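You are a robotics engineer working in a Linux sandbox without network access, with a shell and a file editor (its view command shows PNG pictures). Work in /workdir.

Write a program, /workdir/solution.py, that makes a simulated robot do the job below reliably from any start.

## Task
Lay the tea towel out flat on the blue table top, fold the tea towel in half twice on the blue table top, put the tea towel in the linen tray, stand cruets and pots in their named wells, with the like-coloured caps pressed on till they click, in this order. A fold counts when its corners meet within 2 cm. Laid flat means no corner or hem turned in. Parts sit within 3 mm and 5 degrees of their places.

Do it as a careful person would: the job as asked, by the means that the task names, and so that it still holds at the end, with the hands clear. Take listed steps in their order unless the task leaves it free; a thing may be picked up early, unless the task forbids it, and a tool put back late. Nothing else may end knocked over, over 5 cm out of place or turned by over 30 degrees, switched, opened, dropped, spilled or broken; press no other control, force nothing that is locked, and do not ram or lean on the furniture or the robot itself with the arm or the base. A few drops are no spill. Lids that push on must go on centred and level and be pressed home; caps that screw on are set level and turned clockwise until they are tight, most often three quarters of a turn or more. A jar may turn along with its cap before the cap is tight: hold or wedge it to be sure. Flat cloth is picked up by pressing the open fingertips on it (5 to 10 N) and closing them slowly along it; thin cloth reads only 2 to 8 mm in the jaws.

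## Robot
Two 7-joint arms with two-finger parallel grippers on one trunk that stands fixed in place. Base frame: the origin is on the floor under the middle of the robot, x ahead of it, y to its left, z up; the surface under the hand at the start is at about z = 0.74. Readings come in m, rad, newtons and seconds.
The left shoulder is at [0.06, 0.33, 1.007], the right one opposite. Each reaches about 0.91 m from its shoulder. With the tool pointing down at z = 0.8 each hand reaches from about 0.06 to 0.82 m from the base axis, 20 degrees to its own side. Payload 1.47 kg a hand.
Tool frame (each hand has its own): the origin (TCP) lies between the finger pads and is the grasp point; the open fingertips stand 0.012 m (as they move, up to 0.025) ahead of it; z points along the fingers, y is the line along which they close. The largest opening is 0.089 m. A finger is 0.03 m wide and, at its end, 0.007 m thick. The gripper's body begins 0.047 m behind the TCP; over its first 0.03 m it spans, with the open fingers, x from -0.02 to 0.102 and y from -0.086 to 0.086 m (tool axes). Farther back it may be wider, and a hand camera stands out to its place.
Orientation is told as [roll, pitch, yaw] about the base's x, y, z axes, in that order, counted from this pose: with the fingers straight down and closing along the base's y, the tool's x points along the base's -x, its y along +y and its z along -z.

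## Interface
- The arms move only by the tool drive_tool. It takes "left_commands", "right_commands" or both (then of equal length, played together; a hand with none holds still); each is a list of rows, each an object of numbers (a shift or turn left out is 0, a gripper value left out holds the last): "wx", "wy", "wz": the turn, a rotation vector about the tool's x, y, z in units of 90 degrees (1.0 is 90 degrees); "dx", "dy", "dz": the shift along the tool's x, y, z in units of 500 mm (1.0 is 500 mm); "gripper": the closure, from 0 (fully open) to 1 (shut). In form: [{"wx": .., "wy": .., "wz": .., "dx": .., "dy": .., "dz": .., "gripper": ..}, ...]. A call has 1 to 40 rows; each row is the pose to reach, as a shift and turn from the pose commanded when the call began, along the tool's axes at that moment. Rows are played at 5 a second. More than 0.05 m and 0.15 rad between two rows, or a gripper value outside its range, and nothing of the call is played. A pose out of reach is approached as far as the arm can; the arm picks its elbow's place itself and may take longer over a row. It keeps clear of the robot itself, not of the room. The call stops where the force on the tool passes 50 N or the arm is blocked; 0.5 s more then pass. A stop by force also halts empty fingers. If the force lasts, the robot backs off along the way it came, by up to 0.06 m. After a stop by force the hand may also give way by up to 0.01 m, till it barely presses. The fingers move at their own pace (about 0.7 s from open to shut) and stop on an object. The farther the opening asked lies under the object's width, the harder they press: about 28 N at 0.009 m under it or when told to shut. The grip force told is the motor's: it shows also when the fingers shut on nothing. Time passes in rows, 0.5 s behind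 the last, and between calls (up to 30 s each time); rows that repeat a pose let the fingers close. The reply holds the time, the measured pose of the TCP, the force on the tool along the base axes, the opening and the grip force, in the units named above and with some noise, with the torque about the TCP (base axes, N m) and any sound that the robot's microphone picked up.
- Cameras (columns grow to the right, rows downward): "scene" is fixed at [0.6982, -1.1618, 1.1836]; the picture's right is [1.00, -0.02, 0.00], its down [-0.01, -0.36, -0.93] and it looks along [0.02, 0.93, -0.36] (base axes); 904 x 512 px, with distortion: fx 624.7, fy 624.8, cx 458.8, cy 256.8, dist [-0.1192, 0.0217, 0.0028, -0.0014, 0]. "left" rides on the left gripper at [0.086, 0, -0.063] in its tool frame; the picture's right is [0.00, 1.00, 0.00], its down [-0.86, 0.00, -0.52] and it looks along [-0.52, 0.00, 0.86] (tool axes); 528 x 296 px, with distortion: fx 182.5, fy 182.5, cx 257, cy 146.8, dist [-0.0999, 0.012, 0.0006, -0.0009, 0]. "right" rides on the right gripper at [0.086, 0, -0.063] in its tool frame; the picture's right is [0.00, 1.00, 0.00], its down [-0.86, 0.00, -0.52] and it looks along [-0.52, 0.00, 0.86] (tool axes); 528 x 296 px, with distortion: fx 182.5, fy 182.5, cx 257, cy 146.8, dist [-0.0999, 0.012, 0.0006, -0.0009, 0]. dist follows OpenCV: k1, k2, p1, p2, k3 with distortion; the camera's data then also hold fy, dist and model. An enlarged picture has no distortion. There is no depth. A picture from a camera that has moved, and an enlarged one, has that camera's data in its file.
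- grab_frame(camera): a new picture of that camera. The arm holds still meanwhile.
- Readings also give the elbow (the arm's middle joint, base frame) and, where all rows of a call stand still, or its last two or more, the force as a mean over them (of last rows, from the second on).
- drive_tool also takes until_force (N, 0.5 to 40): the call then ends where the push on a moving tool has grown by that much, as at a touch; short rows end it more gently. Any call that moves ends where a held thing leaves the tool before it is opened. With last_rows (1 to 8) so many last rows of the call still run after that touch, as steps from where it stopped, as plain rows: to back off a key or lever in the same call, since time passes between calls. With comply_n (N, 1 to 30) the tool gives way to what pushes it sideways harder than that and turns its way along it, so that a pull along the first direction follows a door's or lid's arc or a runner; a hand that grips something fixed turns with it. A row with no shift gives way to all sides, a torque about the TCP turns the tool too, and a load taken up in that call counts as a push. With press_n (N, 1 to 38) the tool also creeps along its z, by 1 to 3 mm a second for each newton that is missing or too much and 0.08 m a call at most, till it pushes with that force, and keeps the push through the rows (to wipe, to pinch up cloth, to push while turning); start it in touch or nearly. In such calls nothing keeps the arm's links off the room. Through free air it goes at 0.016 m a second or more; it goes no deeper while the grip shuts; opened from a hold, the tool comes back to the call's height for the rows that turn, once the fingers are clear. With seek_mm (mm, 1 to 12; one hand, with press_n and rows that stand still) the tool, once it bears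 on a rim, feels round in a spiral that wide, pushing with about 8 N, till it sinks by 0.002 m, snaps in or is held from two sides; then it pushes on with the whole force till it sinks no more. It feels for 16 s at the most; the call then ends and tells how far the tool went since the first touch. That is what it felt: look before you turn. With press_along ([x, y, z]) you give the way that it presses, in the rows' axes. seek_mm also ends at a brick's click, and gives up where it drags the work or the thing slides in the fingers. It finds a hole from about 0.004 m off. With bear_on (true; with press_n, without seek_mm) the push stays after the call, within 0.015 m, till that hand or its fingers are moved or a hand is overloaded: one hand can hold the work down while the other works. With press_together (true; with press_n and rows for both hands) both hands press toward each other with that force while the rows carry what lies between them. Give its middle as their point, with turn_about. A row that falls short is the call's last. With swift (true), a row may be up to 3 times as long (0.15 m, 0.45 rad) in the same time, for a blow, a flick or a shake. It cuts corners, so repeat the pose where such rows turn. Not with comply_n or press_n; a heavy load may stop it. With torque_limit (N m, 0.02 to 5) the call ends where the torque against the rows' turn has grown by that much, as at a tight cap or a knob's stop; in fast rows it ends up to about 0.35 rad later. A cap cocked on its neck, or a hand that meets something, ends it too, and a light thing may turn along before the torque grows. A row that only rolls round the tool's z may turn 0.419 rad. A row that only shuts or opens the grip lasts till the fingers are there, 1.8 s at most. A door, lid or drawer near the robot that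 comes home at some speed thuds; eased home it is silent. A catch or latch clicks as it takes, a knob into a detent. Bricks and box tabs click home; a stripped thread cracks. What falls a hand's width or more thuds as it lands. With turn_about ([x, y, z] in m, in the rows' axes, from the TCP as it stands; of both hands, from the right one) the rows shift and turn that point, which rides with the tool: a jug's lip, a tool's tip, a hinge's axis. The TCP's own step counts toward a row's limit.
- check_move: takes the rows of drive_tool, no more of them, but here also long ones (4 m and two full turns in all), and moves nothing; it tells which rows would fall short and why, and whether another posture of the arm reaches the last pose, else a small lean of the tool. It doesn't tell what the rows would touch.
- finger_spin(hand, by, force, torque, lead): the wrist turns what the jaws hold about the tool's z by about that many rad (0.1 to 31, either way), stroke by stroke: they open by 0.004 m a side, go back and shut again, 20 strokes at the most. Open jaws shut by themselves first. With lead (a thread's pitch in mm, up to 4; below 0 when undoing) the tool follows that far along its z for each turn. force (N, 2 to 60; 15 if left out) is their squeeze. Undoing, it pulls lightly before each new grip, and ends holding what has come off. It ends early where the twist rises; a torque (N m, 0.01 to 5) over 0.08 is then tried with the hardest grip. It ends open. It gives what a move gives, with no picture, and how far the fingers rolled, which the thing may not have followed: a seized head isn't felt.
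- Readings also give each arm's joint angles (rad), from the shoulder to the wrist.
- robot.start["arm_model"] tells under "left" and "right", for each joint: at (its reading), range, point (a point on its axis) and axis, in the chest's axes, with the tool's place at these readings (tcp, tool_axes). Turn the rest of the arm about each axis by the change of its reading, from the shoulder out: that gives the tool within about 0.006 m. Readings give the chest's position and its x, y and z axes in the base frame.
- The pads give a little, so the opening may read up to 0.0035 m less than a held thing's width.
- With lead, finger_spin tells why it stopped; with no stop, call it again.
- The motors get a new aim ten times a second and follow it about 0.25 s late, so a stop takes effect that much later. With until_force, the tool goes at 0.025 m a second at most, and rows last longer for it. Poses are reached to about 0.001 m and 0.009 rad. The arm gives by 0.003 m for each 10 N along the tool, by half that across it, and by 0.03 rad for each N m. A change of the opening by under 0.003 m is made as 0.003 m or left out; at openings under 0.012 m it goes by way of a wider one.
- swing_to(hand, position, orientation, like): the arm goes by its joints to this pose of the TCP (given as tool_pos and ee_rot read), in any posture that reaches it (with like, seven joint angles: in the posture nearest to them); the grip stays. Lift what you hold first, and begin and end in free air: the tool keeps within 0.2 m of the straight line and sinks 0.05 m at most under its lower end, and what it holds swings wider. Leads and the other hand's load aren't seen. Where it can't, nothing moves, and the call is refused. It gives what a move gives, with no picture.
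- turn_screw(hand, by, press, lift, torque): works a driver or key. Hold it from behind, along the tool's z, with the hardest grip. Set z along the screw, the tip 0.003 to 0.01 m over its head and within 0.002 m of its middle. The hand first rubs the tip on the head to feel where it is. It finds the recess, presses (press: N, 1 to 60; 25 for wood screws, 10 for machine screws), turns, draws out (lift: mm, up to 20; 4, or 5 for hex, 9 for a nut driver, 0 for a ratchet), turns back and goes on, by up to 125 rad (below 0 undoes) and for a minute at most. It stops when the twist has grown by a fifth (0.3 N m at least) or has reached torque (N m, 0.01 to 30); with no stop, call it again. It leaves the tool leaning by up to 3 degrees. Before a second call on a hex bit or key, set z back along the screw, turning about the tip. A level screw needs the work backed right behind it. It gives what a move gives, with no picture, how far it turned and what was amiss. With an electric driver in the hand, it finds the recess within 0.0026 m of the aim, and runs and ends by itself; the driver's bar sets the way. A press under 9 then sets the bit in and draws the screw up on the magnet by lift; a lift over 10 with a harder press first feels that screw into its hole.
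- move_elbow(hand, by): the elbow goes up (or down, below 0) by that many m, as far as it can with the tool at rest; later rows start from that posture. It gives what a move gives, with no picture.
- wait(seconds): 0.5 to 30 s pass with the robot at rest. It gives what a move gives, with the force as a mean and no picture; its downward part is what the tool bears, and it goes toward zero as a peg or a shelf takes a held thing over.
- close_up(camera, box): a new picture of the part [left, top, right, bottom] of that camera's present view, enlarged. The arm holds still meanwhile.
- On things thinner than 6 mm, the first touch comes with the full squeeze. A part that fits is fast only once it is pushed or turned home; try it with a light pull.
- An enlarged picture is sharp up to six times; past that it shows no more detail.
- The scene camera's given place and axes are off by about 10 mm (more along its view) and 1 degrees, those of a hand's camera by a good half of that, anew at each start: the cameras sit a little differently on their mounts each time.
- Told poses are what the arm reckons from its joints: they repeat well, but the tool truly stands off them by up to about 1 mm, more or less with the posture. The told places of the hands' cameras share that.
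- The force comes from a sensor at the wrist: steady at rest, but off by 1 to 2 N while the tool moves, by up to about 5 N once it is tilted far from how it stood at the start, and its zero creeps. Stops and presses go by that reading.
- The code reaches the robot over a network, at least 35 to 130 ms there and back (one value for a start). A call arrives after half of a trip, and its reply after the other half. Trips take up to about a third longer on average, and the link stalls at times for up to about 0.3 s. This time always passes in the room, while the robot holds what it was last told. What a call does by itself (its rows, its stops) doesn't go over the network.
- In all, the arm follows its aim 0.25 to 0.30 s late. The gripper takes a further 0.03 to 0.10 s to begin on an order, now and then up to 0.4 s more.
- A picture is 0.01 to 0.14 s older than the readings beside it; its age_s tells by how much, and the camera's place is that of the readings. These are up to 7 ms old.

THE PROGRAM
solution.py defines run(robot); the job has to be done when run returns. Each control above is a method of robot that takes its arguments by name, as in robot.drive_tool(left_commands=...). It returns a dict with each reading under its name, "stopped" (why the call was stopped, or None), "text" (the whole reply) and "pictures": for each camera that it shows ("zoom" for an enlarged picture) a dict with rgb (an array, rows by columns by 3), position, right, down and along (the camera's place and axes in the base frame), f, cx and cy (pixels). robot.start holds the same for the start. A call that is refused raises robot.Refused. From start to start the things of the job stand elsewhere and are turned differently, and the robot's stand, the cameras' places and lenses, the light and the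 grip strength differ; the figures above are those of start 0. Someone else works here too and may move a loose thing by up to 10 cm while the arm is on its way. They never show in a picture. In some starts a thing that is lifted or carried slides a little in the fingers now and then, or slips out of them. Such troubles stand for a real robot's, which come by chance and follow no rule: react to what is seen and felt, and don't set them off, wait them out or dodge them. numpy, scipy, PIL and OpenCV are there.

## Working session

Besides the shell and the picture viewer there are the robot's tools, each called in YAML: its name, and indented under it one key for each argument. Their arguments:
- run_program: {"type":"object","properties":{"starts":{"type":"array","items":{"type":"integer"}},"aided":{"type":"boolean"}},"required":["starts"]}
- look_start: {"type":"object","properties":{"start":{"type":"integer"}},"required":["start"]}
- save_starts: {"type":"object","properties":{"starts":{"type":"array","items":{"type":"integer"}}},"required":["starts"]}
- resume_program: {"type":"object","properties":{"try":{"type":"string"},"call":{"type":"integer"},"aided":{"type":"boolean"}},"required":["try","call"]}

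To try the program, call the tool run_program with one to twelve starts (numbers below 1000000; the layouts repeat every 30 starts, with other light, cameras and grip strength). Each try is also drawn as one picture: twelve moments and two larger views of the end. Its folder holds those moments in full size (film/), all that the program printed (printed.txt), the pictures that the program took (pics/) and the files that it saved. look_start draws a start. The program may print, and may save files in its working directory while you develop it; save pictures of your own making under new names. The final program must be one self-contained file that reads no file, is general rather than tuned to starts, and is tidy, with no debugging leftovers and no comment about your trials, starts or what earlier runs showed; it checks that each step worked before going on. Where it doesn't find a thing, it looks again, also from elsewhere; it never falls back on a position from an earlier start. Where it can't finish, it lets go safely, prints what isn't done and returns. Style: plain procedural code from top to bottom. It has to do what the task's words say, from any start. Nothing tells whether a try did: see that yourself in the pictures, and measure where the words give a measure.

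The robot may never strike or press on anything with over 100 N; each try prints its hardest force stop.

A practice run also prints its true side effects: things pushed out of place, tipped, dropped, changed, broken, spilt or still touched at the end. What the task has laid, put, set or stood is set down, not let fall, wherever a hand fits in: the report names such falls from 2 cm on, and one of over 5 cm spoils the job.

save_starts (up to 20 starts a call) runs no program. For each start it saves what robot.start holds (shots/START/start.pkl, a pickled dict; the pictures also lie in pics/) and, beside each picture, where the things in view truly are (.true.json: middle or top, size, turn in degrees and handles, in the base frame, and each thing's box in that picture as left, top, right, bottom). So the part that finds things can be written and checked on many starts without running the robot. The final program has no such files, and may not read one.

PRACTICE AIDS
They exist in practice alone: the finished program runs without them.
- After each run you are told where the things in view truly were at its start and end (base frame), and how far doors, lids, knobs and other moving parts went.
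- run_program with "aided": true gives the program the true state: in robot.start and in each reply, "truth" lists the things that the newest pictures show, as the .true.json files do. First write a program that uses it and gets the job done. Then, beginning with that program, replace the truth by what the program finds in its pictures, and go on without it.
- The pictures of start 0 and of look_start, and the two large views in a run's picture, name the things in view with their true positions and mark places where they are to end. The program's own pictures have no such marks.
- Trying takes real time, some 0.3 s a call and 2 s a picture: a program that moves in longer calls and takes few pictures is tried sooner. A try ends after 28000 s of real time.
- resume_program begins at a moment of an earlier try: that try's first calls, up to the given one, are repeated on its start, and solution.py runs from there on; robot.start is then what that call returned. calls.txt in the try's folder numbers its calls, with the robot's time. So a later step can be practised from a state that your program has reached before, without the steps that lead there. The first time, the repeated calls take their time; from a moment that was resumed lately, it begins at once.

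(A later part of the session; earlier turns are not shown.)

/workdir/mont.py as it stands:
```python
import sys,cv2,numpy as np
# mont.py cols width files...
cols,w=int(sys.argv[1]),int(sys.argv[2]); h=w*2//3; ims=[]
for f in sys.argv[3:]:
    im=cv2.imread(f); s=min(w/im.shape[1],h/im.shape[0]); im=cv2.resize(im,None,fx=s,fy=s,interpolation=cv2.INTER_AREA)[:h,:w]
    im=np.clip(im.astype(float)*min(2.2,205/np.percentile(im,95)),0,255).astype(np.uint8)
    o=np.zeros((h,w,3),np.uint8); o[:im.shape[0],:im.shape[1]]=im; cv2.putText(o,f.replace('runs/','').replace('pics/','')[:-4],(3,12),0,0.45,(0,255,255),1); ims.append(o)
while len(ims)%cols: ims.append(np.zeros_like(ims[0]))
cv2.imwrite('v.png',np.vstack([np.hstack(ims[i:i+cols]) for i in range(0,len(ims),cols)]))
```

```bash
cd /workdir && cat src/40_cloth.py
```

```text
# ---------------------------------------------------------------- the towel: seeing it

TOWEL_LENGTH, TOWEL_WIDTH = 0.477, 0.317
CLOTH_CELL = 0.0015


def bay(along, across, height=0.0):
    """A point of the place kept for the towel, counted from the middle of its near hem."""
    return spot(state["bay"], along, across, height)


def in_bay(points):
    return local(points, state["bay"])


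def towel_outline(picture, centre, radius):
    """The outline of the red and cream cloth on the table, as points in their order round it."""
    colours, seen, grid = flatten(picture, tints(picture), centre, radius, CLOTH_CELL, 0.002)
    red, blue, light = np.moveaxis(colours, -1, 0)
    cloth = seen & (red - blue > 0.25) & (red > 0.1) & (blue < -0.1) & (blue > -0.36 - 0.1 * np.maximum(red - 0.5, 0))
    cloth &= (light > -0.75) | (red > 0.3)
    cloth &= on_table(grid, 0.002)
    checks = cloth & (red > 0.65)
    labels, count = ndimage.label(tidy(cloth, 2))
    shares = ndimage.sum(checks, labels, range(1, count + 1))
    if count == 0 or shares.max() < 100:
        raise Trouble("the towel is not in view")
    mask = (labels == 1 + np.argmax(shares)).astype(np.uint8)
    contour = max(cv2.findContours(mask, cv2.RETR_EXTERNAL, cv2.CHAIN_APPROX_NONE)[0], key=len)[:, 0]
    show(picture, centre, radius, contour)  #dev
    return grid[contour[:, 1], contour[:, 0]]


def see_towel(hand, centre, radius, height, azimuth=None):
    fly({hand: view_pose(hand, centre, height, azimuth)})
    return towel_outline(enlargement(hand, ring(centre, radius)), centre, radius + 0.1)


def corner_toward(outline, azimuth):
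    """The outline's farthest point in a direction, the way it points, and whether it is a clean, square corner."""
    index = int(np.argmax(outline @ heading(azimuth)))
    tip, sides = outline[index], []
    for way in (1, -1):
        walk = np.roll(outline, -index, axis=0)[::way]
        reach = np.linalg.norm(walk - tip, axis=1)
        sides.append(walk[np.argmax(reach > min(0.012, reach.max() / 4)):np.argmax(reach >= min(0.06, reach.max())) + 1])
    ways = np.array([unit(side[-1] - side[0]) for side in sides])
    normals = ways[:, ::-1] * [-1, 1]
    offsets = [side @ normal for side, normal in zip(sides, normals)]
    apex = np.linalg.lstsq(normals, [offset.mean() for offset in offsets], rcond=None)[0]
    clean = (abs(ways[0] @ ways[1] + 0.02) < 0.13 and max(map(np.ptp, offsets)) < 0.0045
             and np.linalg.norm(outline - apex, axis=1).min() < 0.0065)
    print("CORNER", tip, round(bearing(-ways.sum(axis=0))), round(math.degrees(math.acos(np.clip(ways[0] @ ways[1], -1, 1)))), round(1000 * max(map(np.ptp, offsets)), 1), round(1000 * np.linalg.norm(outline - apex, axis=1).min(), 1), clean)  #dev
    return tip, bearing(-ways.sum(axis=0)), clean


def quad_of(outline):
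    """Near left, near right, far right and far left corner of the straight sides that best fit an outline."""
    yaw = state["bay"][1] + wrap(cv2.minAreaRect(outline.astype(np.float32))[2] - state["bay"][1], 90)
    rough = [outline[np.argmax(outline @ heading(yaw + angle))] for angle in (135, -135, -45, 45)]
    lines = []
    for a, b in zip(rough, np.roll(rough, -1, axis=0)):
        along, off = local(outline, (a, bearing(b - a))).T
        side = outline[(np.abs(along / (distance(a, b) + 1e-6) - 0.5) < 0.45) & (np.abs(off) < 0.04)]
        if len(side) < 20:
            raise Trouble("the towel does not lie square")
        lines.append(cv2.fitLine(side.astype(np.float32), cv2.DIST_L1, 0, 1e-4, 1e-3).ravel())
    return np.array([one[2:] + one[:2] * np.linalg.lstsq(np.stack([one[:2], -two[:2]], axis=1), two[2:] - one[2:], rcond=None)[0][0]
                     for one, two in zip(np.roll(lines, 1, axis=0), lines)])


def place_of(quad):
    """The middle and heading of a quadrilateral, and its size along and across that heading."""
    along, across = quad[2] + quad[3] - quad[0] - quad[1], quad[0] + quad[3] - quad[1] - quad[2]
    return (quad.mean(axis=0), bearing(along + [across[1], -across[0]])), np.linalg.norm([along, across], axis=1) / 2


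def misfit(outline, size):
    """How far, at the worst, an outline is from the rectangle of this size that lies where it does."""
    place = place_of(quad_of(outline))[0]
    corners = rectangle(place[0], size, place[1])
    gaps = np.linalg.norm(outline[:, None] - corners, axis=-1).min(axis=0)
    print("FIT", np.round(place_of(quad_of(outline))[1] * 1000), np.round(gaps * 1000), np.round(np.percentile(clear_of(outline, place, size), [0, 100]) * 1000))  #dev
    return max(gaps.max(), np.abs(clear_of(outline, place, size)).max())


def measure_front(picture, aside):
    """Correct the place of the table's front edge by a picture from overhead."""
    front = state["table"][0][0]
    colours, seen, grid = flatten(picture, tints(picture), (front, aside), 0.25, CLOTH_CELL)
    strip = np.abs(grid[:, 0, 0] - front) < 0.025
    top = (seen & (np.abs(colours[..., 1] - colours[..., 0]) < 0.2) & (colours[..., 2] > -0.5))[strip]
    depths = top.sum(axis=0)[top[:5].all(axis=0) & seen[strip].all(axis=0)]
    if len(depths) > 20:
        state["table"][0][0] = grid[strip, 0, 0].max() - (np.median(depths) - 0.5) * CLOTH_CELL
    print("FRONT", len(depths), state["table"][0][0])  #dev


def look_down_on(centre, radius):
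    """The towel's outline from overhead, with the right hand out of the picture."""
    for hand in HANDS:
        rest(hand)
    fly({"left": view_pose("left", centre, 1.4 * radius, 80)}, gap=FULL_GAP)
    picture = enlargement("left", ring(centre, radius))
    DEV.setdefault("shots", []).append(dict(picture, truth=DEV["truth"], tag="top", blue=state["blue"], bay=state["bay"], table=state["table"], mount=state["mount"], n=DEV["n"]))  #dev
    print("LOOK", np.round(in_bay(np.array(towel()["own_corners"])) * 1000).astype(int).tolist(), towel()["lies_open"])  #dev
    measure_front(picture, centre[1])
    return towel_outline(picture, centre, radius + 0.1)


# ---------------------------------------------------------------- the towel: handling it

def holds_cloth(hand):
    return 0.0009 < gap_of(hand) < 0.02


def check_holds(*hands):
    for hand in hands:
        if not holds_cloth(hand):
            raise Trouble(f"the {hand} hand has lost the towel")


def squeeze(hands, gap, lift=0.0):
    """Ask for an opening, in rows that stir the hand a little so that they do not wait for the fingers."""
    play({hand: [(raised(pose_of(hand), lift + 0.0001 * (1 + i % 2)), gap if i or not lift else None) for i in range(4)]
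          for hand in hands})


def touch_pose(hand, point, azimuth, height=0.0):
    """The pose with both fingertips equally high over a point of the table."""
    pose = tip_pose(hand, above(point, height), azimuth, level=True)
    return raised(pose, 0.015 * abs(pose[1][2, 0]))


def pinch(grasps, gap, force, drift=(0.0, 0.0)):
    """Gather the cloth between the fingertips, each hand at its (point, azimuth); gives the hands that missed."""
    if not all(on_table(point, 0.01) for point, _ in grasps.values()):
        raise Trouble("the towel is not on the table")
    fly({hand: touch_pose(hand, *grasp, 0.05) for hand, grasp in grasps.items()}, gap=gap)
    poses = {hand: touch_pose(hand, *grasp, 0.003) for hand, grasp in grasps.items()}
    travel({hand: [pose] for hand, pose in poses.items()}, step=0.025)
    shares = [0] * 3 + list(np.linspace(0, 1, round(gap / 0.005) + 1)[1:]) + [1] * 2
    for _ in range(3):
        reply = play({hand: [((np.append(position[:2] + share * np.array(drift), pose_of(hand)[0][2]) + 0.0001 * (1 + i % 2) * axes[:, 0], axes),
                              gap + share * (0.002 - gap)) for i, share in enumerate(shares)] for hand, (position, axes) in poses.items()},
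                     press_n=force, press_along=unit(-sum(axes[2] * [1, 0, 1] for _, axes in poses.values())).tolist())
        if not reply["stopped"]:
            break
        shares = [share for share in shares if share == 1 or gap + share * (0.002 - gap) < min(map(gap_of, grasps))]
    print("TORQUE", [(state["reading"][hand + "_ft_torque"], np.round((pose_of(hand)[0] - poses[hand][0]) * 1000, 1)) for hand in grasps])  #dev
    squeeze(list(grasps), 0.0, 0.003)
    set_gap(list(grasps), 0.0)
    return [hand for hand in grasps if not holds_cloth(hand)]


def let_go(hands, height=SAFE_HEIGHT):
    set_gap(hands, 0.05)
    rise(hands, height)


def open_ahead(hands, drift, gap):
    """Let go while drifting on, so that the finger on the cloth's side does not push it back."""
    play({hand: [((pose_of(hand)[0] + share * np.append(drift, 0), pose_of(hand)[1]), gap) for share in (0.01, 0.3, 0.6, 0.8, 1)]
          for hand in hands})
    rise(hands, 0.2)


def pinch_corners(corners, gap=0.04):
    """Take hold of corners, with the jaws closing along one of their hems; gives the hands that missed."""
    grasps = {}
    for hand, (tip, way, _) in corners.items():
        azimuth = wrap(way - 45 * SIDE[hand])
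        point = tip - 0.018 * heading(azimuth) - (0.005 + gap / 2) * heading(azimuth + 90 * SIDE[hand])
        grasps[hand] = point, azimuth if abs(azimuth) < 140 else wrap(azimuth + 180)
    missed = pinch(grasps, gap, 5)
    if missed:
        let_go(missed)
    return missed


def take_corner(hand, centre, azimuth, clean=False):
    """Find the corner that lies farthest in a direction and take hold of it; false if it is not clean and has to be."""
    for attempt in range(4):
        corner = corner_toward(see_towel(hand, centre, 0.22, 0.34), azimuth)
        if clean and not corner[2]:
            return False
        if not pinch_corners({hand: corner}, (0.04 if clean else 0.05) + 0.006 * attempt):
            return True
        centre = corner[0]
    raise Trouble("the towel's corner could not be pinched")


def pull_taut(longest):
    """Move the hands apart till the cloth between them pulls; gives its length, or 0 where a hand has lost it."""
    line = tip_of("left") - tip_of("right")
    slack = longest - np.linalg.norm(line)
    if slack > 0:
        travel({hand: [(pose_of(hand)[0] + SIDE[hand] * unit(line) * slack / 2, pose_of(hand)[1])] for hand in HANDS}, until_force=2.0)
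    print("span", np.linalg.norm(tip_of("left") - tip_of("right")), [gap_of(hand) for hand in HANDS])  #dev
    return np.linalg.norm(tip_of("left") - tip_of("right")) * all(map(holds_cloth, HANDS))


def trail(span, stations, azimuths=None, place=None, **options):
    """Lead both hands, `span` apart across the bay, through stations (along, height)."""
    carry({hand: [(spot(place or state["bay"], along, SIDE[hand] * span / 2, height), azimuths[hand] if azimuths else azimuth_of(hand))
                  for along, height in stations] for hand in HANDS}, **options)
    check_holds(*HANDS)


def along_bay(ahead):
    """How far along the bay its middle line is this far ahead of the robot."""
    return (ahead - state["bay"][0][0]) / heading(state["bay"][1])[0]


def hook(hand):
    """Where the hand holds the towel up for the other one."""
    return np.array([0.52, 0.09 * SIDE[hand], 1.52])


def pointing(toward, tilt):
    """Tool axes with the fingers raised toward an azimuth and the camera underneath."""
    return lean(tilt, toward) @ attitude(toward + 180)


def side_view(hand, point, offset):
    """The pose from which the camera looks level at a point, from `offset` degrees off the arm's own direction."""
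    toward = -90 * SIDE[hand]
    axes = pointing(toward + offset / 2, 90 - CAMERA_PITCH)
    return point - 0.28 * np.append(heading(toward + offset), 0) - axes @ CAMERA_IN_TOOL, axes


def hanging_cloth(picture):
    """Where a level view shows the towel's stripes against the walls, and where their dark red crossings."""
    colours = log_colours(picture["rgb"])
    colours -= np.median(colours[90:190, 140:380].reshape(-1, 3), axis=0)
    red, blue = colours[..., 0], colours[..., 1]
    reddish = (red > 0.07) & (blue > -0.07 - 0.1 * red) & (blue < 0.2)
    stripes = tidy(reddish & (red + 0.7 * blue > 0.13), 1)
    labels, count = ndimage.label(cv2.dilate(stripes.astype(np.uint8), disc(5)))
    stripes &= ndimage.maximum(np.indices(labels.shape)[0], labels, range(count + 1))[labels] > 140
    stripes = ndimage.binary_dilation(stripes, iterations=14, mask=reddish & (red + 0.7 * blue > 0.08))
    return cv2.dilate(cv2.morphologyEx(stripes.astype(np.uint8), cv2.MORPH_CLOSE, disc(12)), disc(2)), stripes & (red > 0.55)


def lowest_point(pictures, plumb):
    """The lowest point near a plumb line that is cloth in all the pictures.

    A pale corner hardly shows against the wall, so it is taken to reach a little lower than its stripes."""
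    steps = np.arange(-0.15, 0.151, 0.004)
    points = np.stack(np.meshgrid(plumb[0] + steps, plumb[1] + steps, np.arange(0.9, 1.36, 0.004)), axis=-1).reshape(-1, 3)
    masks = [hanging_cloth(picture) for picture in pictures]
    for picture, (cloth, _) in zip(pictures, masks):
        pixels = np.round(project(picture, points)).astype(int)
        seen = np.all((pixels >= 0) & (pixels < cloth.shape[::-1]), axis=1)
        points = points[seen][cloth[pixels[seen, 1], pixels[seen, 0]] > 0]
    if len(points) < 50:
        raise Trouble("the hanging towel is not in view")
    low = np.sort(points[:, 2])[3]
    tip = np.append(np.median(points[points[:, 2] < low + 0.015, :2], axis=0), low)
    for picture, (_, crossings) in zip(pictures, masks):
        if np.any(np.linalg.norm(np.argwhere(crossings)[:, ::-1] - project(picture, tip), axis=1) < 6):
            return tip
    return tip - [0, 0, 0.016]


def find_lowest_corner(holder):
    """Look at the hanging towel from the side, lower it to a handy height and look again."""
    hand, plumb = OTHER[holder], hook(holder)

    def look(point, offsets):
        pictures = []
        for offset in offsets:
            travel({hand: [side_view(hand, point, offset)]})
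            pictures.append(snapshot(hand))
        DEV.setdefault("shots", []).extend(dict(p, truth=DEV["truth"], plumb=plumb) for p in pictures)  #dev
        return lowest_point(pictures, plumb)

    corner = look(np.append(plumb[:2], 1.14), (-25, 25))
    if corner[2] > 1.05:
        carry({holder: [(plumb - [0, 0, corner[2] - 1.02], azimuth_of(holder))]})
    corner = look(np.array([np.clip(corner[0], 0.47, 0.54), np.clip(corner[1], plumb[1] - 0.03, plumb[1] + 0.03), 1.035]), (28, 0, -28))
    true = min(next(t for t in DEV["truth"] if t["name"] == "tea towel")["own_corners"], key=lambda c: c[2])  #dev
    print("LOW", corner - true, "true", np.array(true) - plumb)  #dev
    return corner


def take_lowest_corner(holder):
    """Hang the towel from one hand and take its lowest corner with the other; gives the length between them, or 0."""
    taker = OTHER[holder]
    spin = {hand: 90 * SIDE[hand] for hand in HANDS}
    carry({holder: [(above(tip_of(holder), max(0.2, tip_of(holder)[2] - TABLE_Z)), azimuth_of(holder)), (hook(holder), spin[holder])],
           taker: [(np.array([0.45, 0.28 * SIDE[taker], 1.15]), spin[taker])]})
    check_holds(holder)
    corner = find_lowest_corner(holder)
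    axes = pointing(-spin[taker], 85)
    grasp = corner + [0, 0, 0.016]
    travel({taker: [(grasp - 0.11 * axes[:, 2], axes), (grasp, axes)]}, gap=FULL_GAP)
    squeeze([taker], 0.0042)
    set_gap([taker], 0)
    if not holds_cloth(taker):
        set_gap([taker], FULL_GAP)
        travel({taker: [(grasp - 0.11 * axes[:, 2], axes)]})
        return 0.0
    length = np.linalg.norm(tip_of("left") - tip_of("right"))
    travel({hand: [tip_pose(hand, bay(0.15, SIDE[hand] * (length - 0.01) / 2, 0.45), spin[hand])] for hand in HANDS})
    return pull_taut(0.62)


def hang_from(holder, span):
    """Leave the towel hanging from just one of the hands."""
    loose = OTHER[holder]
    if span:
        carry({holder: [(hook(holder), 90 * SIDE[holder])],
               loose: [(hook(holder) + [0, 0.45 * span * SIDE[loose], -0.7 * span], 90 * SIDE[loose])]})
    set_gap([loose], FULL_GAP)


def take_opposite_corners(holder, keep=False):
    """Take the lowest corner, and pass the towel on by it unless the holder is to keep it, till a diagonal is held."""
    for _ in range(4):
        span = take_lowest_corner(holder)
        if span > (0.48 if keep else 0.51):
            return span
        if holds_cloth(OTHER[holder]) and not keep:
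            holder = OTHER[holder]
        check_holds(holder)
        hang_from(holder, span)
    raise Trouble("the towel's opposite corners were not found")


def take_free_corners(span):
    """Lay the two corners that hang from a held diagonal on the table, and take these in turn; gives the hands that hold."""
    trail(span - 0.025, [(0.0, 0.33), (0.2, 0.17), (0.3, 0.11)], step=0.035)
    trail(0.3, [(0.35, 0.04)])
    let_go(HANDS, 0.2)
    outline = see_towel("right", bay(0.15, 0), 0.26, 0.38, 0)
    corners = {hand: corner_toward(outline, state["bay"][1] + 150 * SIDE[hand]) for hand in HANDS}
    corners = {hand: corner for hand, corner in corners.items() if corner[2] and abs(wrap(corner[1] - 170 * SIDE[hand])) < 45}
    if len(corners) == 2 and corners["left"][0][1] - corners["right"][0][1] < 0.17:
        del corners["left" if state["bay"][0][1] > 0 else "right"]
    missed = pinch_corners(corners) if corners else []
    return [hand for hand in corners if hand not in missed]


def take_short_side(holders):
    """From a diagonal with a cleanly held end, lay the free corners down and take that end's neighbour with the other hand."""
    yaw = state["bay"][1]
    keeper = max(holders, key=lambda hand: -SIDE[hand] * state["bay"][0][1])
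    changer, side = OTHER[keeper], SIDE[keeper]
    for _ in range(3):
        azimuths = {hand: yaw + (45 if hand in holders else 90) * SIDE[hand] for hand in HANDS}
        span = 0.0
        if len(holders) == 2:
            trail(0.44, [(0.15, 0.45)], azimuths)
            span = pull_taut(0.6)
            if span < 0.48:
                hang_from(keeper, span)
        if span < 0.48:
            span = take_opposite_corners(keeper, keep=True)
        trail(span - 0.025, [(0.38, 0.33), (0.18, 0.17), (0.08, 0.11)], azimuths, step=0.035)
        carry({changer: [(bay(0.12, -0.16 * side, 0.04), azimuths[changer])]})
        let_go([changer], 0.2)
        if take_corner(changer, bay(0.24, 0.08 * side), yaw + 30 * side, clean=True):
            return
        holders = [keeper]
    raise Trouble("the towel's next corner does not lie free")


def lay_out():
    """Hang the towel by its short side before the table and draw it over the edge into the bay."""
    azimuths = {hand: state["bay"][1] for hand in HANDS}
    trail(0.21, [(0.1, 0.52)], azimuths)
    span = pull_taut(0.32) - 0.006
    if not 0.19 < span < 0.29:
        raise Trouble("the hands do not hold a short side of the towel")
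    edge = along_bay(state["table"][0][0])
    trail(span, [(edge - 0.06, 0.52), (edge - 0.06, 0.36)], azimuths)
    trail(span, [(0.15, 0.2), (0.37, 0.06), (0.44, 0.018)], azimuths, step=0.03)
    open_ahead(HANDS, 0.025 * heading(state["bay"][1]), 0.05)


def put_down():
    """Lay whatever the hands hold of the towel in the bay, and clear them away."""
    holders = [hand for hand in HANDS if holds_cloth(hand)]
    for hand in HANDS:
        if hand not in holders:
            set_gap([hand], FULL_GAP)
            rest(hand)
    if holders:
        apart = 0.11 * (len(holders) - 1)
        carry({hand: [(above(tip_of(hand), max(0.3, tip_of(hand)[2] - TABLE_Z)), azimuth_of(hand))]
               + [(bay(along, apart * SIDE[hand], height), azimuth_of(hand)) for along, height in ((0.12, 0.56), (0.4, 0.04))]
               for hand in holders})
        let_go(holders)
    for hand in holders:
        rest(hand)


def spread_towel(hand, outline):
    """Take the towel as it lies and lay it out in the bay."""
    take_corner(hand, outline.mean(axis=0), 120 * SIDE[hand])
    holders = take_free_corners(take_opposite_corners(hand))
    if not holders:
        raise Trouble("no corner of the towel lies free")
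    take_short_side(holders)
    lay_out()
```

```bash
cd /workdir && cat src/80_dev.py src/91_res.py src/90_exp.py; diff dev/45_fold_048.py src/45_fold.py | head -150
```

```text
import time, builtins, pickle
DEV = {"t0": time.time(), "n": 0, "log": None, "k": 0}
np.set_printoptions(precision=3, suppress=True, linewidth=200)
def print(*a):
    if DEV["log"] is None: DEV["log"] = open("log.txt", "w")
    builtins.print(*a, file=DEV["log"], flush=True)
IDS = {(0.54, 0.03, 1.03): 0, (0.44, 0.16, 1.02): 1, (0.46, 0.05, 0.99): 2, (0.38, 0.07, 1.06): 3, (0.46, 0.02, 1.06): 4, (0.45, 0.09, 0.99): 5, (0.46, 0.2, 0.99): 6, (0.45, 0.11, 0.99): 7, (0.36, 0.14, 1.09): 8, (0.5, 0.08, 0.98): 9, (0.51, 0.1, 1.03): 10, (0.38, 0.07, 1.09): 11, (0.39, 0.03, 1.08): 12, (0.44, 0.14, 1.06): 13, (0.44, 0.15, 1.02): 14, (0.46, -0.0, 1.01): 15, (0.39, 0.05, 1.06): 16, (0.39, 0.06, 1.07): 17, (0.46, 0.07, 1.03): 18, (0.39, 0.05, 1.08): 19, (0.49, 0.1, 1.01): 20, (0.44, 0.14, 0.99): 21, (0.58, 0.22, 0.99): 22, (0.44, 0.16, 1.03): 23, (0.39, 0.03, 1.05): 24, (0.39, 0.05, 1.09): 25, (0.49, 0.1, 1.04): 26, (0.46, 0.04, 0.99): 27, (0.45, 0.09, 1.03): 28, (0.46, 0.02, 1.05): 29}
class Spy:
    def __init__(self, robot):
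        self.robot = robot; self.start = robot.start; self.Refused = robot.Refused
        DEV["all"] = {t["name"] + "_top" * ("top" in t): t for t in robot.start.get("truth", [])}; DEV["truth"] = list(DEV["all"].values())
        if "left_tool_pos" in robot.start:
            DEV["id"] = min(IDS.items(), key=lambda kv: np.linalg.norm(np.array(kv[0]) - robot.start["left_tool_pos"]))[1]
    def __getattr__(self, name):
        def go(**kw):
            import inspect
            who = [f.function for f in inspect.stack()[1:7] if f.function not in ("call", "play", "travel", "carry", "go", "run", "<module>")][:2]
            r = getattr(self.robot, name)(**kw); DEV["n"] += 1
            o = "%d %s" % (DEV["n"], "<".join(who))
            if "left_tool_pos" in r:
                o += " t%.0f/%.0f" % (r["t"], time.time() - DEV["t0"])
                for h in HANDS:
                    if h + "_commands" in kw or kw.get("hand") == h:
                        o += " %s%s F%s g%.1f/%.0f" % (h[0].upper(), np.round(np.array(r[h + "_tool_pos"]) * 1000).astype(int).tolist(), np.round(r[h + "_force"]).astype(int).tolist(), r[h + "_finger_gap"] * 1000, r[h + "_grip_force"])
                        if DEV.get("joints") or (h == "left" and r["left_elbow"][1] > 0.36): o += " E%s J%s" % (np.round(np.array(r[h + "_elbow"]) * 1000).astype(int).tolist(), np.round(np.degrees(r[h + "_joint angles"])).astype(int).tolist())
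                if r["stopped"]: o += " STOP " + r["stopped"][:90]
                for l in r["text"].split("\n"):
                    if "out of reach" in l or "heard" in l: o += " !!" + l[:170]
                for t in r.get("truth") or []:
                    if t["name"] == "tea towel" and "bay" in state and DEV.get("cloth"):
                        c = np.array(t["own_corners"]); c = np.c_[in_bay(c), c[:, 2] - TABLE_Z]
                        o += " C%s o%.2f" % (np.round(c * 1000).astype(int).tolist(), t["lies_open"])
                print(o.replace(", ", ","))
            if r.get("truth"):
                DEV["all"].update({t["name"] + "_top" * ("top" in t): t for t in r["truth"]}); DEV["truth"] = list(DEV["all"].values())
            return r
        return go
def peek(at=None, w=200):
    if "scene" not in state["robot"].start["pictures"]: return state["robot"].grab_frame(camera="scene")
    pic = dict(state["robot"].start["pictures"]["scene"], hand="scene"); state["mount"]["scene"] = np.zeros(6)
    u = project(pic, above(bay(0.2, 0) if at is None else at, 0))
    x, y = int(np.clip(u[0] - w, 0, 903 - 2 * w)), int(np.clip(u[1] - w * 0.9, 0, 511 - w * 1.13))
    state["robot"].close_up(camera="scene", box=[x, y, x + 2 * w, int(y + w * 1.13)])
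def show(picture, centre, radius, contour):
    im = flatten(picture, picture["rgb"], centre, radius, CLOTH_CELL, 0.002)[0][..., ::-1].copy()
    im[contour[:, 1], contour[:, 0]] = (0, 255, 0)
    for t in DEV.get("truth", []):
        if t["name"] == "tea towel":
            for i, c in enumerate(t["own_corners"]):
                p = (int((centre[1] + radius - c[1]) / CLOTH_CELL), int((centre[0] + radius - c[0]) / CLOTH_CELL))
                cv2.circle(im, p, 3, (0, 255, 255), 1); cv2.putText(im, str(i), p, 0, 0.5, (0, 255, 255))
    cv2.imwrite("o%03d.png" % DEV["n"], im)
def miss(name, place):
    t = DEV["all"].get(name.replace(" cap", " cruet cap"))
    return None if t is None else np.round((place[:2] - np.array(t["centre"][:2])) * 1000, 1)
def report(tag):
    print("TRUTH", tag, " ".join("%s%s/%s" % (n[:3], np.round(np.array(t["centre"]) * 1000).astype(int).tolist(), t.get("tilt")) for n, t in DEV["all"].items() if "cruet" in n or "pot" in n).replace(", ", ","))
def towel():
    return next(t for t in DEV["truth"] if t["name"] == "tea towel")
def mismatch():
    c = np.array(towel()["own_corners"])[:, :2]
    print("MATCH", [np.round((in_bay(c[i]) - in_bay(c[j])) * 1000).astype(int).tolist() for i, j in ((0, 3), (1, 2))], "max", round(1000 * max(distance(a, b) for a in c for b in c)))
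from numpy import array, float32
def resume(robot):
    state.update(robot=Spy(robot), reading=robot.start, heap=[], wells=None, done=[], taken=None)
    state.update(SAVED)
    DEV["cloth"] = 1
    call("wait", seconds=0.5)
    state["lens"] = {hand: snapshot(hand) for hand in HANDS}
    state["robot"].start["pictures"] = {"scene": state["robot"].grab_frame(camera="scene")["pictures"]["scene"]}
def true_quad():
    c = np.array(towel()["own_corners"])[:, :2]
    return c
def run(robot):
    resume(robot)
    try:
        trial()
    except (Trouble, robot.Refused) as trouble:
        print("TROUBLE", trouble)
        peek()
    finally:
        pickle.dump(DEV.get("shots"), open("shots.pkl", "wb"))
def run(robot):
    state.update(robot=Spy(robot), reading=robot.start, mount={hand: np.zeros(6) for hand in HANDS}, things={}, heap=[], wells=None, done=[], taken=None)
    k = DEV["id"]
    one, two = ((0.044, 8), (0.052, 10))[k % 2], ((0.06, 20), (0.07, 16), (0.08, 16))[k % 3]
    DEV["top"] = k % 4 == 0
    try:
        rest("right"); rest("left")
        survey()
        plan_bay()
        print("BAY", state["bay"], state["table"][0], state["tray"])
        rest("left")
        state["heap"] = see_towel("right", bay(0.2, 0), 0.3, 0.45)[::4]
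        make_room()
        DEV["cloth"] = 1
        outline, state["heap"] = state["heap"], []
        print("STATE", repr({k: state[k] for k in ("mount", "bay", "table", "tray", "stand", "blue", "things")}).replace("\n", ""))
        for attempt in range(3):
            print("STAGE flatten")
            try:
                spread_towel(HANDS[1 - attempt % 2], outline)
            except Trouble as trouble:
                print("TROUBLE", trouble)
                peek()
                put_down()
            outline = look_down_on(bay(0.24, 0), 0.33)
            try:
                if misfit(outline, (TOWEL_LENGTH, TOWEL_WIDTH)) < 0.04: break
            except Trouble as trouble:
                print("TROUBLE", trouble)
            if time.time() - DEV["t0"] > 1700: raise Trouble("late")
        else:
            raise Trouble("not flat")
        print("STAGE fold1")
        quad = quad_of(outline); place, size = place_of(quad)
        fold((spot(place, (TOWEL_LENGTH - size[0]) / 2 - 0.002, 0)[:2], place[1]), (TOWEL_LENGTH, TOWEL_WIDTH), *one)
        outline = look_down_on(bay(0.14, 0), 0.26); mismatch(); misfit(outline, (TOWEL_LENGTH / 2, TOWEL_WIDTH))
        print("STAGE turn")
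        outline = look_down_on(turn_left(place_of(quad_of(outline))[0]), 0.26); mismatch(); misfit(outline, (TOWEL_WIDTH, TOWEL_LENGTH / 2))
        print("STAGE fold2")
        place, size = place_of(quad_of(outline))
        fold((spot(place, -0.007, 0)[:2], place[1]), size, *two)
        outline = look_down_on(bay(0.1, 0), 0.22); mismatch(); misfit(outline, (TOWEL_WIDTH / 2, TOWEL_LENGTH / 2))
        print("STAGE tray")
        put_in_tray(*place_of(quad_of(outline)))
        fly({"left": view_pose("left", state["tray"][0] - [0, 0.08], 0.4, 0)})
        DEV["shots"].append(dict(enlargement("left", ring(state["tray"][0], 0.22)), tag="tray", truth=DEV["truth"])); mismatch()
        DEV["cloth"] = 0
        fill_stand()
        rest("right")
        print("STAGE done")
    except (Trouble, robot.Refused) as trouble:
        print("TROUBLE", trouble)
        peek()
    finally:
        pickle.dump(DEV.get("shots"), open("shots.pkl", "wb"))
3,4c3,4
< HALVED = np.array([TOWEL_WIDTH, TOWEL_LENGTH / 2])
< QUARTERED = np.array([TOWEL_LENGTH / 2, TOWEL_WIDTH / 2])
---
> HALVED = np.array([TOWEL_LENGTH / 2, TOWEL_WIDTH])
> QUARTERED = np.array([TOWEL_WIDTH / 2, TOWEL_LENGTH / 2])
6c6
< HEM_HELD = 0.02
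---
> HEM_HELD, HEM_SPAN = 0.02, 0.154
7a8
> SCOOP_POSTURE = [-0.7, -0.3, 1.75, 2.6, 0.0, 0.3, 2.4]
10c11
< def fold_by_middle(place):
---
> def fold_by_middle(outline):
11a13,14
>     place, size = place_of(quad_of(outline))
>     place = spot(place, (TOWEL_LENGTH - size[0]) / 2 - 0.002, 0)[:2], place[1]
27,28c30,31
<         return {hand: touch_pose(hand, spot(place, SIDE[hand] * (0.05 - size[0] / 2), SIDE[hand] * (size[1] / 2 - 0.04)), place[1] + 45, height)
<                 for hand in HANDS}
---
>         return {hand: touch_pose(hand, spot(place, SIDE[hand] * (0.05 - size[0] / 2), SIDE[hand] * (size[1] / 2 - 0.04)),
>                                  place[1] + 30 + 40 * SIDE[hand], height) for hand in HANDS}
30,36c33,40
<     way = [places[0]] * 4
<     for start, end in zip(places, places[1:]):
<         count = 2 + int(max(distance(start[0], end[0]) / 0.012, abs(end[1] - start[1]) / 4.3))
<         way += [[a + share * (b - a) for a, b in zip(start, end)] for share in np.arange(1, count + 1) / count]
<     fly(poses(way[0], 0.04), gap=0.0)
<     travel({hand: [pose] for hand, pose in poses(way[0], 0.007).items()}, step=0.02)
<     play({hand: [(poses(place, 0.007 + 0.0001 * (i % 2))[hand], None) for i, place in enumerate(way[:40])] for hand in HANDS}, press_n=3)
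---
>     lengths = [max(distance(a[0], b[0]) / 0.012, abs(b[1] - a[1]) / 4.3, 1) for a, b in zip(places, places[1:])]
>     marks = np.cumsum([0] + lengths)
>     stations = np.concatenate([np.zeros(3), np.linspace(0, marks[-1], min(35, 3 + int(marks[-1]))), marks[[-1, -1]]])
>     way = np.array([np.interp(stations, marks, values) for values in np.array([(*centre, yaw) for centre, yaw in places]).T]).T
>     fly(poses(places[0], 0.04), gap=0.0)
>     travel({hand: [pose] for hand, pose in poses(places[0], 0.007).items()}, step=0.02)
>     play({hand: [(poses((station[:2], station[2]), 0.007 + 0.0001 * (i % 2))[hand], None) for i, station in enumerate(way)]
>           for hand in HANDS}, press_n=3)
40,41c44,51
< def offer_at_edge(outline, turn):
<     """Turn the folded towel and slide it till its near side overhangs the table's edge; gives where it then lies."""
---
> def roomy_centre(ahead, wish, points):
>     """The centre this far ahead, and as near `wish` aside as may be, about which these points stay clear of everything."""
>     return max((np.array([ahead, aside]) for aside in np.arange(-0.2, 0.15, 0.005)),
>                key=lambda centre: min(room_for(points + [*centre, 0], []), 0.015) - 0.05 * abs(centre[1] - wish))
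> 
> 
> def offer_at_edge(outline):
>     """Give the folded towel a quarter turn and slide it till its near side overhangs the table's edge; gives its place and size."""
43,50c53,64
<     place, size = (place[0], place[1] - turn), size[::-1] if turn else size
<     for _ in range(3):
<         front, aside = state["table"][0][0], place[0][1]
<         goal = np.array([front + size[0] / 2 - OVERHANG, aside]), 0
<         turned = [(np.array([front + np.hypot(*size) / 2 - 0.015, aside]), 0)] if abs(place[1]) > 20 else []
<         slide(size, [place, *turned, goal])
<         quad = quad_of(look_down_on(goal[0] + [0.02, 0], size[0] / 2 + 0.1))
<         yaw = place_of(quad)[0][1]
---
>     place, size = (place[0], place[1] - 90), size[::-1]
>     front, radius = state["table"][0][0], np.hypot(*size) / 2
>     turned = [(roomy_centre(front + radius - 0.015, place[0][1], ring(np.zeros(2), radius)), 0)]
>     swept = [above((along, across), height) for along in np.linspace(-0.5, 0.5, 12) * size[0]
>              for across, height in ((size[1] / 2, 0), (-size[1] / 2, 0), (-0.2, 0.085))]
>     aside = roomy_centre(front + size[0] / 2 - OVERHANG, 0, np.array(swept))[1]
>     for _ in range(4):
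>         goal = np.array([front + size[0] / 2 - OVERHANG, aside])
>         lag = np.clip((goal[0] - (turned or [place])[0][0][0]) / 4, -0.003, 0.003)
>         slide(size, [place, *turned, (goal + [lag, 0], 0)])
>         quad = quad_of(look_down_on(goal + [0.02, 0], size[0] / 2 + 0.1))
>         front, yaw, turned = state["table"][0][0], place_of(quad)[0][1], []
52,53c66,67
<         overhangs = state["table"][0][0] - rectangle(place[0], size, yaw)[:2, 0]
<         print("OVERHANG", overhangs, size, yaw)  #dev
---
>         overhangs, aside = front - rectangle(place[0], size, yaw)[:2, 0], place[0][1]
>         print("OVERHANG", overhangs, size, yaw, aside); mismatch()  #dev
59,63c73,77
< def scoop_pose(hand, aside, ahead, height, gap, tilt=SCOOP_LEAN):
<     """The forward leaning pose with the lower fingertip at this place before the table's edge."""
<     axes = lean(tilt, 0) @ attitude(90 * SIDE[hand])
<     fingers = FINGERTIP - 0.013 * (gap / FULL_GAP) ** 3.8
<     return above((state["table"][0][0] + ahead, aside), height) - SIDE[hand] * gap / 2 * axes[:, 1] * DEV["sgn"] - fingers * axes[:, 2], axes
---
> def hem_pose(hand, tip, slant, tilt=0):
>     """The pose for a hem that lies across, leaning to the left by `slant`, and forward by `tilt` or as far as the reach asks."""
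>     axes = lean(tilt, 0) @ lean(slant, 90) @ attitude(90 * SIDE[hand])
>     pose = tip - FINGERTIP * axes[:, 2], axes
>     return hem_pose(hand, tip, slant, tilt + 2) if too_far(hand, pose, 0.595) and tilt < 40 else pose
66c80
< def scoop(asides):
---
> def scoop(asides, slant=0.0):
69,72c83,91
<     DEV["sgn"] = -np.sign(attitude(90)[0, 1])
<     fly({hand: scoop_pose(hand, aside, -0.03, 0.04, wide, 0) for hand, aside in asides.items()}, gap=wide)
<     travel({hand: [scoop_pose(hand, aside, -0.035, 0.01, wide), scoop_pose(hand, aside, -0.03, -0.018, wide)]
<             for hand, aside in asides.items()}, step=0.025)
---
> 
>     def pose(hand, ahead, height, gap=wide):
>         """With the lower fingertip at this place, counted from the table's edge."""
>         position, axes = hem_pose(hand, above((state["table"][0][0] + ahead, asides[hand]), height), slant, SCOOP_LEAN)
>         return position + axes @ [0, SIDE[hand] * gap / 2, 0.013 * (gap / FULL_GAP) ** 3.8], axes
> 
>     for hand in asides:
>         swing(hand, pose(hand, 0.0, 0.15), SCOOP_POSTURE)
>     travel({hand: [pose(hand, -0.028, 0.01), pose(hand, -0.026, -0.017)] for hand in asides}, step=0.03, gap=wide)
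74,76c93,95
<     way = [(*station, wide) for station in way] + [(0.005 + 0.002 * share, 0.009, (1 - share) * wide) for share in np.linspace(0, 1, 8)]
<     DEV.get("half") and (play({hand: [(scoop_pose(hand, aside, *station), station[2]) for station in way[:7]] for hand, aside in asides.items()}), peek([state["table"][0][0], min(asides.values())], 60), way.__delitem__(slice(0, 7)))  #dev
<     play({hand: [(scoop_pose(hand, aside, *station), station[2]) for station in way] for hand, aside in asides.items()})
---
>     way = [(*station, wide) for station in way]
>     way += [(0.004 + 0.002 * share, 0.009 + 0.002 * share, (1 - share) * wide) for share in np.linspace(0, 1, 8)]
>     play({hand: [(pose(hand, *station), station[2]) for station in way] for hand in asides})
81a101,110
> def far_corner(hand, place, size):
>     """Where the far corner on a hand's side lies, now that the towel has been stirred."""
>     expected = spot(place, size[0] / 2, SIDE[hand] * size[1] / 2)[:2]
>     picture = enlargement(hand, ring(expected, 0.08))
>     DEV["shots"].append(dict(picture, tag="arc", truth=DEV["truth"], place=place, size=size))  #dev
>     corner = corner_toward(towel_outline(picture, expected, 0.1), place[1] + 45 * SIDE[hand])[0]
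>     print("FAR", hand, np.round(1000 * (corner - expected), 1))  #dev
>     return corner if distance(corner, expected) < 0.03 else expected
> 
> 
83,89c112,131
<     """Take the halved towel by its overhanging side and lay that on its far side."""
<     span, reach = size[1] - 0.05, size[0] / 2 - HEM_HELD
<     scoop({hand: spot(place, -reach, SIDE[hand] * span / 2)[1] for hand in HANDS})
<     azimuths = {hand: place[1] + 90 * SIDE[hand] for hand in HANDS}
<     trail(span - 0.002, [(reach * along, reach * height) for along, height in ((-0.5, 0.6), (0, 0.95), (0.45, 0.7))], azimuths, place, step=0.025)
<     peek(spot(place, 0.05, -0.12), 90)  #dev
<     trail(span - 0.002, [(0.8 * reach, 0.35 * reach), (reach - 0.002, 0.013)], azimuths, place, step=0.02)
---
>     """Take the halved towel by its overhanging side and lay that on its far side.
> 
>     Off the middle of the table the hands lean sideways, or the nearer arm would meet its own shoulder."""
>     shift = -np.clip(place[0][1], -0.012, 0.012)
>     slant = 100 * (place[0][1] + shift)
> 
>     def tips(origin, along, height):
>         return {hand: spot(origin, along, shift + SIDE[hand] * HEM_SPAN / 2, height) for hand in HANDS}
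> 
```

```bash
cd /workdir && ls runs | tail -12; for r in 048 052 053; do echo == $r; ls runs/${r}_start2/pics | tr '\n' ' '; echo; grep -n "scoop\|GRIP\|OVERHANG\|MATCH\|FAR\|AIM" runs/${r}_start2/log.txt | cut -c1-330 | head -24; done
```

```text
047_start2
048_start2
049_start3
049_start7
050_start0
050_start1
050_start3
050_start7
051_start3
051_start7
052_start2
053_start2
== 048
197_left.json 197_left.png 198_right.json 198_right.png 199_scene.json 199_scene.png 202_zoom.json 202_zoom.png 213_zoom.json 213_zoom.png 224_zoom.json 224_zoom.png 229_zoom.json 229_zoom.png 232_zoom.json 232_zoom.png 234_zoom.json 234_zoom.png 236_zoom.json 236_zoom.png 239_zoom.json 239_zoom.png 244_zoom.json 244_zoom.png 255_zoom.json 255_zoom.png 259_zoom.json 259_zoom.png 263_zoom.json 263_zoom.png 266_zoom.json 266_zoom.png 
17:OVERHANG [0.015 0.015] [0.317 0.234] 0.15850637081055152
29:OVERHANG [0.021 0.02 ] [0.317 0.234] 0.23915654584746623
30:28 fly<scoop t365/106 L[341,94,794] F[0,-1,0] g84.0/0 E[101,296,1300] J[6,0,34,150,-1,30,131] R[342,-89,796] F[0,0,0] g83.6/0 E[104,-297,1300] J[-19,1,59,149,-2,30,132] C[[272,-111,1],[-41,-114,0],[-42,-117,1],[269,-115,4]] o0.51
31:29 scoop<fold_by_hem t368/111 L[336,94,749] F[0,0,0] g84.0/0 E[66,214,1281] J[-70,-16,121,161,4,0,139] R[336,-90,749] F[0,0,1] g83.6/0 E[62,-210,1279] J[-69,-17,121,160,8,0,136] C[[272,-111,1],[-41,-114,0],[-42,-117,1],[269,-115,4]] o0.51
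32:30 scoop<fold_by_hem t370/118 L[368,94,773] F[0,0,0] g84.0/0 E[66,227,1286] J[-65,-14,111,157,2,5,136] R[368,-90,773] F[-1,-1,0] g83.6/0 E[66,-224,1285] J[-66,-15,112,156,6,6,133] C[[272,-111,1],[-28,-111,26],[-27,-113,28],[269,-115,4]] o0.49
33:32 scoop<fold_by_hem t373/130 L[329,94,773] F[0,-1,1] g3.2/3 E[40,238,1289] J[-44,-15,96,162,4,5,139] R[331,-89,774] F[1,-1,5] g2.7/28 E[35,-232,1287] J[-45,-16,98,162,8,5,137] C[[271,-98,1],[-25,-106,31],[-25,-108,35],[266,-101,4]] o0.47
34:33 set_gap<scoop t374/133 L[329,94,773] F[0,-1,1] g3.2/3 E[40,238,1289] J[-44,-14,96,162,4,5,139] R[331,-89,774] F[1,-1,5] g2.7/28 E[35,-232,1287] J[-45,-16,98,162,8,5,137] C[[271,-98,1],[-25,-106,31],[-25,-108,35],[266,-101,4]] o0.47
35:GRIP [0.0032, 0.0027]
40:MATCH [[4, 3], [-6, 0]] max 14
58:OVERHANG [0.017 0.021] [0.244 0.161] -1.3854529057254745
59:MATCH [[-2, 3], [-1, -6]] max 16
60:56 fly<scoop t423/285 L[341,12,794] F[0,-1,0] g84.0/0 E[153,280,1285] J[10,12,37,138,-13,34,147] C[[188,77,1],[198,81,4],[199,87,1],[190,74,2]] o0.27
61:57 scoop<put_in_tray t426/290 L[335,11,749] F[0,0,1] g84.0/0 E[49,175,1261] J[109,24,-49,148,14,8,140] C[[188,77,1],[198,81,4],[199,87,1],[190,74,2]] o0.27
62:58 scoop<put_in_tray t429/299 L[367,11,774] F[0,0,0] g84.0/0 E[58,186,1268] J[108,22,-54,145,11,12,137] C[[188,77,1],[198,81,4],[199,87,1],[190,74,2]] o0.26
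63:60 scoop<put_in_tray t431/311 L[329,12,772] F[1,0,1] g3.2/28 E[35,196,1272] J[120,21,-61,149,10,11,143] C[[183,78,1],[191,84,4],[193,89,1],[185,75,2]] o0.24
64:61 set_gap<scoop t432/315 L[328,11,772] F[0,-1,1] g3.2/28 E[35,197,1272] J[120,21,-61,149,10,11,143] C[[183,78,1],[191,84,4],[192,89,1],[185,75,2]] o0.25
65:GRIP [0.0032]
== 052
197_left.json 197_left.png 198_right.json 198_right.png 199_scene.json 199_scene.png 202_zoom.json 202_zoom.png 213_zoom.json 213_zoom.png 220_zoom.json 220_zoom.png 222_zoom.json 222_zoom.png 223_zoom.json 223_zoom.png 225_zoom.json 225_zoom.png 229_zoom.json 229_zoom.png 233_zoom.json 233_zoom.png 244_zoom.json 244_zoom.png 250_zoom.json 250_zoom.png 253_zoom.json 253_zoom.png 255_zoom.json 255_zoom.png 257_zoom.json 257_zoom.png 262_zoom.json 262_zoom.png 
17:OVERHANG [0.022 0.022] [0.317 0.234] 0.030529366585277783 0.0030189655351148593
18:MATCH [[3, 4], [1, 3]] max 314
19:18 swing<scoop t343/73 L[365,77,918] F[0,0,1] g88.7/0 C[[269,-112,1],[-44,-113,-2],[-45,-116,0],[266,-116,4]] o0.51
20:19 swing<scoop t347/80 R[366,-77,916] F[0,-1,0] g0.0/22 C[[269,-112,1],[-44,-113,-2],[-45,-116,0],[266,-116,4]] o0.51
21:20 scoop<fold_by_hem t350/87 L[338,76,749] F[0,-1,0] g84.0/0 R[339,-76,750] F[0,-1,1] g83.6/0 C[[269,-112,1],[-44,-113,-2],[-45,-116,0],[266,-116,4]] o0.51
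22:21 scoop<fold_by_hem t354/108 L[335,77,776] F[0,-1,0] g4.4/28 R[335,-78,776] F[0,0,1] g3.2/4 C[[263,-111,1],[-21,-110,24],[-21,-113,27],[257,-115,4]] o0.46
23:22 set_gap<scoop t354/113 L[335,77,776] F[0,-1,0] g4.4/28 R[335,-78,776] F[0,0,1] g3.2/4 C[[263,-111,1],[-21,-110,24],[-21,-113,27],[257,-115,4]] o0.46
24:GRIP [0.0044, 0.0032]
29:MATCH [[6, 4], [4, 13]] max 31
47:OVERHANG [0.022 0.024] [0.238 0.172] -0.6162842391907685 -0.0010764484667923542
48:MATCH [[-4, 6], [-12, 3]] max 32
49:MATCH [[-4, 6], [-12, 3]] max 32
50:46 swing<scoop t406/295 L[366,1,917] F[0,0,0] g88.7/0 C[[184,55,1],[175,78,10],[187,75,1],[188,49,4]] o0.28
51:47 scoop<put_in_tray t408/302 L[340,0,750] F[0,-1,0] g83.6/0 C[[184,55,1],[175,78,10],[187,75,1],[188,49,4]] o0.28
52:48 scoop<put_in_tray t412/323 L[336,0,776] F[0,0,0] g3.2/28 C[[189,54,1],[180,78,10],[192,75,1],[192,49,4]] o0.26
53:49 set_gap<scoop t413/329 L[336,0,776] F[0,0,1] g3.2/28 C[[189,54,1],[180,78,10],[192,75,1],[192,49,4]] o0.26
54:GRIP [0.0032]
62:MATCH [[0, -5], [-9, 32]] max 43
== 053
197_left.json 197_left.png 198_right.json 198_right.png 199_scene.json 199_scene.png 202_zoom.json 202_zoom.png 213_zoom.json 213_zoom.png 220_zoom.json 220_zoom.png 222_zoom.json 222_zoom.png 223_zoom.json 223_zoom.png 225_zoom.json 225_zoom.png 228_zoom.json 228_zoom.png 233_zoom.json 233_zoom.png 244_zoom.json 244_zoom.png 250_zoom.json 250_zoom.png 253_zoom.json 253_zoom.png 255_zoom.json 255_zoom.png 257_zoom.json 257_zoom.png 262_zoom.json 262_zoom.png 
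17:OVERHANG [0.022 0.023] [0.317 0.234] -0.18000391292630244 0.002561304602273016
18:MATCH [[4, 3], [1, 2]] max 314
19:18 swing<scoop t343/74 L[366,78,917] F[0,-1,0] g88.7/0 C[[269,-113,1],[-44,-113,-2],[-45,-115,-1],[265,-116,4]] o0.51
20:19 swing<scoop t347/80 R[366,-76,917] F[0,-1,1] g0.0/23 C[[269,-113,1],[-44,-113,-2],[-45,-115,-1],[265,-116,4]] o0.51
21:20 scoop<fold_by_hem t349/85 L[339,78,750] F[0,-1,0] g84.0/0 R[339,-76,750] F[0,-1,1] g83.6/0 C[[269,-113,1],[-44,-113,-2],[-45,-115,-1],[265,-116,4]] o0.51
22:21 scoop<fold_by_hem t353/102 L[329,77,775] F[0,-1,0] g4.8/28 R[329,-77,774] F[0,0,1] g2.7/28 C[[257,-110,1],[-27,-110,20],[-26,-112,23],[251,-114,4]] o0.46
23:22 set_gap<scoop t354/105 L[328,77,775] F[0,-1,0] g4.8/28 R[329,-77,774] F[0,0,1] g2.7/28 C[[257,-110,1],[-26,-110,20],[-26,-112,23],[251,-114,4]] o0.46
24:GRIP [0.0048, 0.0027]
27:FAR left [-8.  -0.5]
29:FAR right [-17.   1.]
30:AIM -0.0996572650687079 0.041301697
34:MATCH [[6, 4], [-31, 6]] max 32
52:OVERHANG [0.022 0.024] [0.238 0.16 ] -0.6493193120983951 0.00118583417492511
53:MATCH [[-4, 6], [-4, -31]] max 32
54:MATCH [[-4, 6], [-4, -31]] max 32
55:46 swing<scoop t404/258 L[366,2,917] F[0,-1,0] g88.7/0 C[[185,81,1],[184,49,17],[188,80,4],[189,75,3]] o0.27
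56:47 scoop<put_in_tray t407/262 L[340,2,750] F[0,-1,0] g84.0/0 C[[185,81,1],[184,49,17],[188,80,4],[189,75,3]] o0.27
57:48 scoop<put_in_tray t411/277 L[329,3,775] F[0,0,0] g3.2/28 C[[185,81,1],[183,49,17],[188,80,4],[189,75,3]] o0.25
58:49 set_gap<scoop t412/283 L[329,3,775] F[0,0,0] g3.2/28 C[[185,81,1],[183,49,17],[188,80,4],[189,75,3]] o0.25
59:GRIP [0.0032]
67:MATCH [[0, -2], [2, 20]] max 21
```

```bash
cd /workdir && python3 mont.py 3 620 runs/048_start2/pics/{229,232,234}_zoom.png runs/053_start2/pics/{220,228,233}_zoom.png runs/052_start2/pics/{220,229,233}_zoom.png
```

```text
(no output)
```

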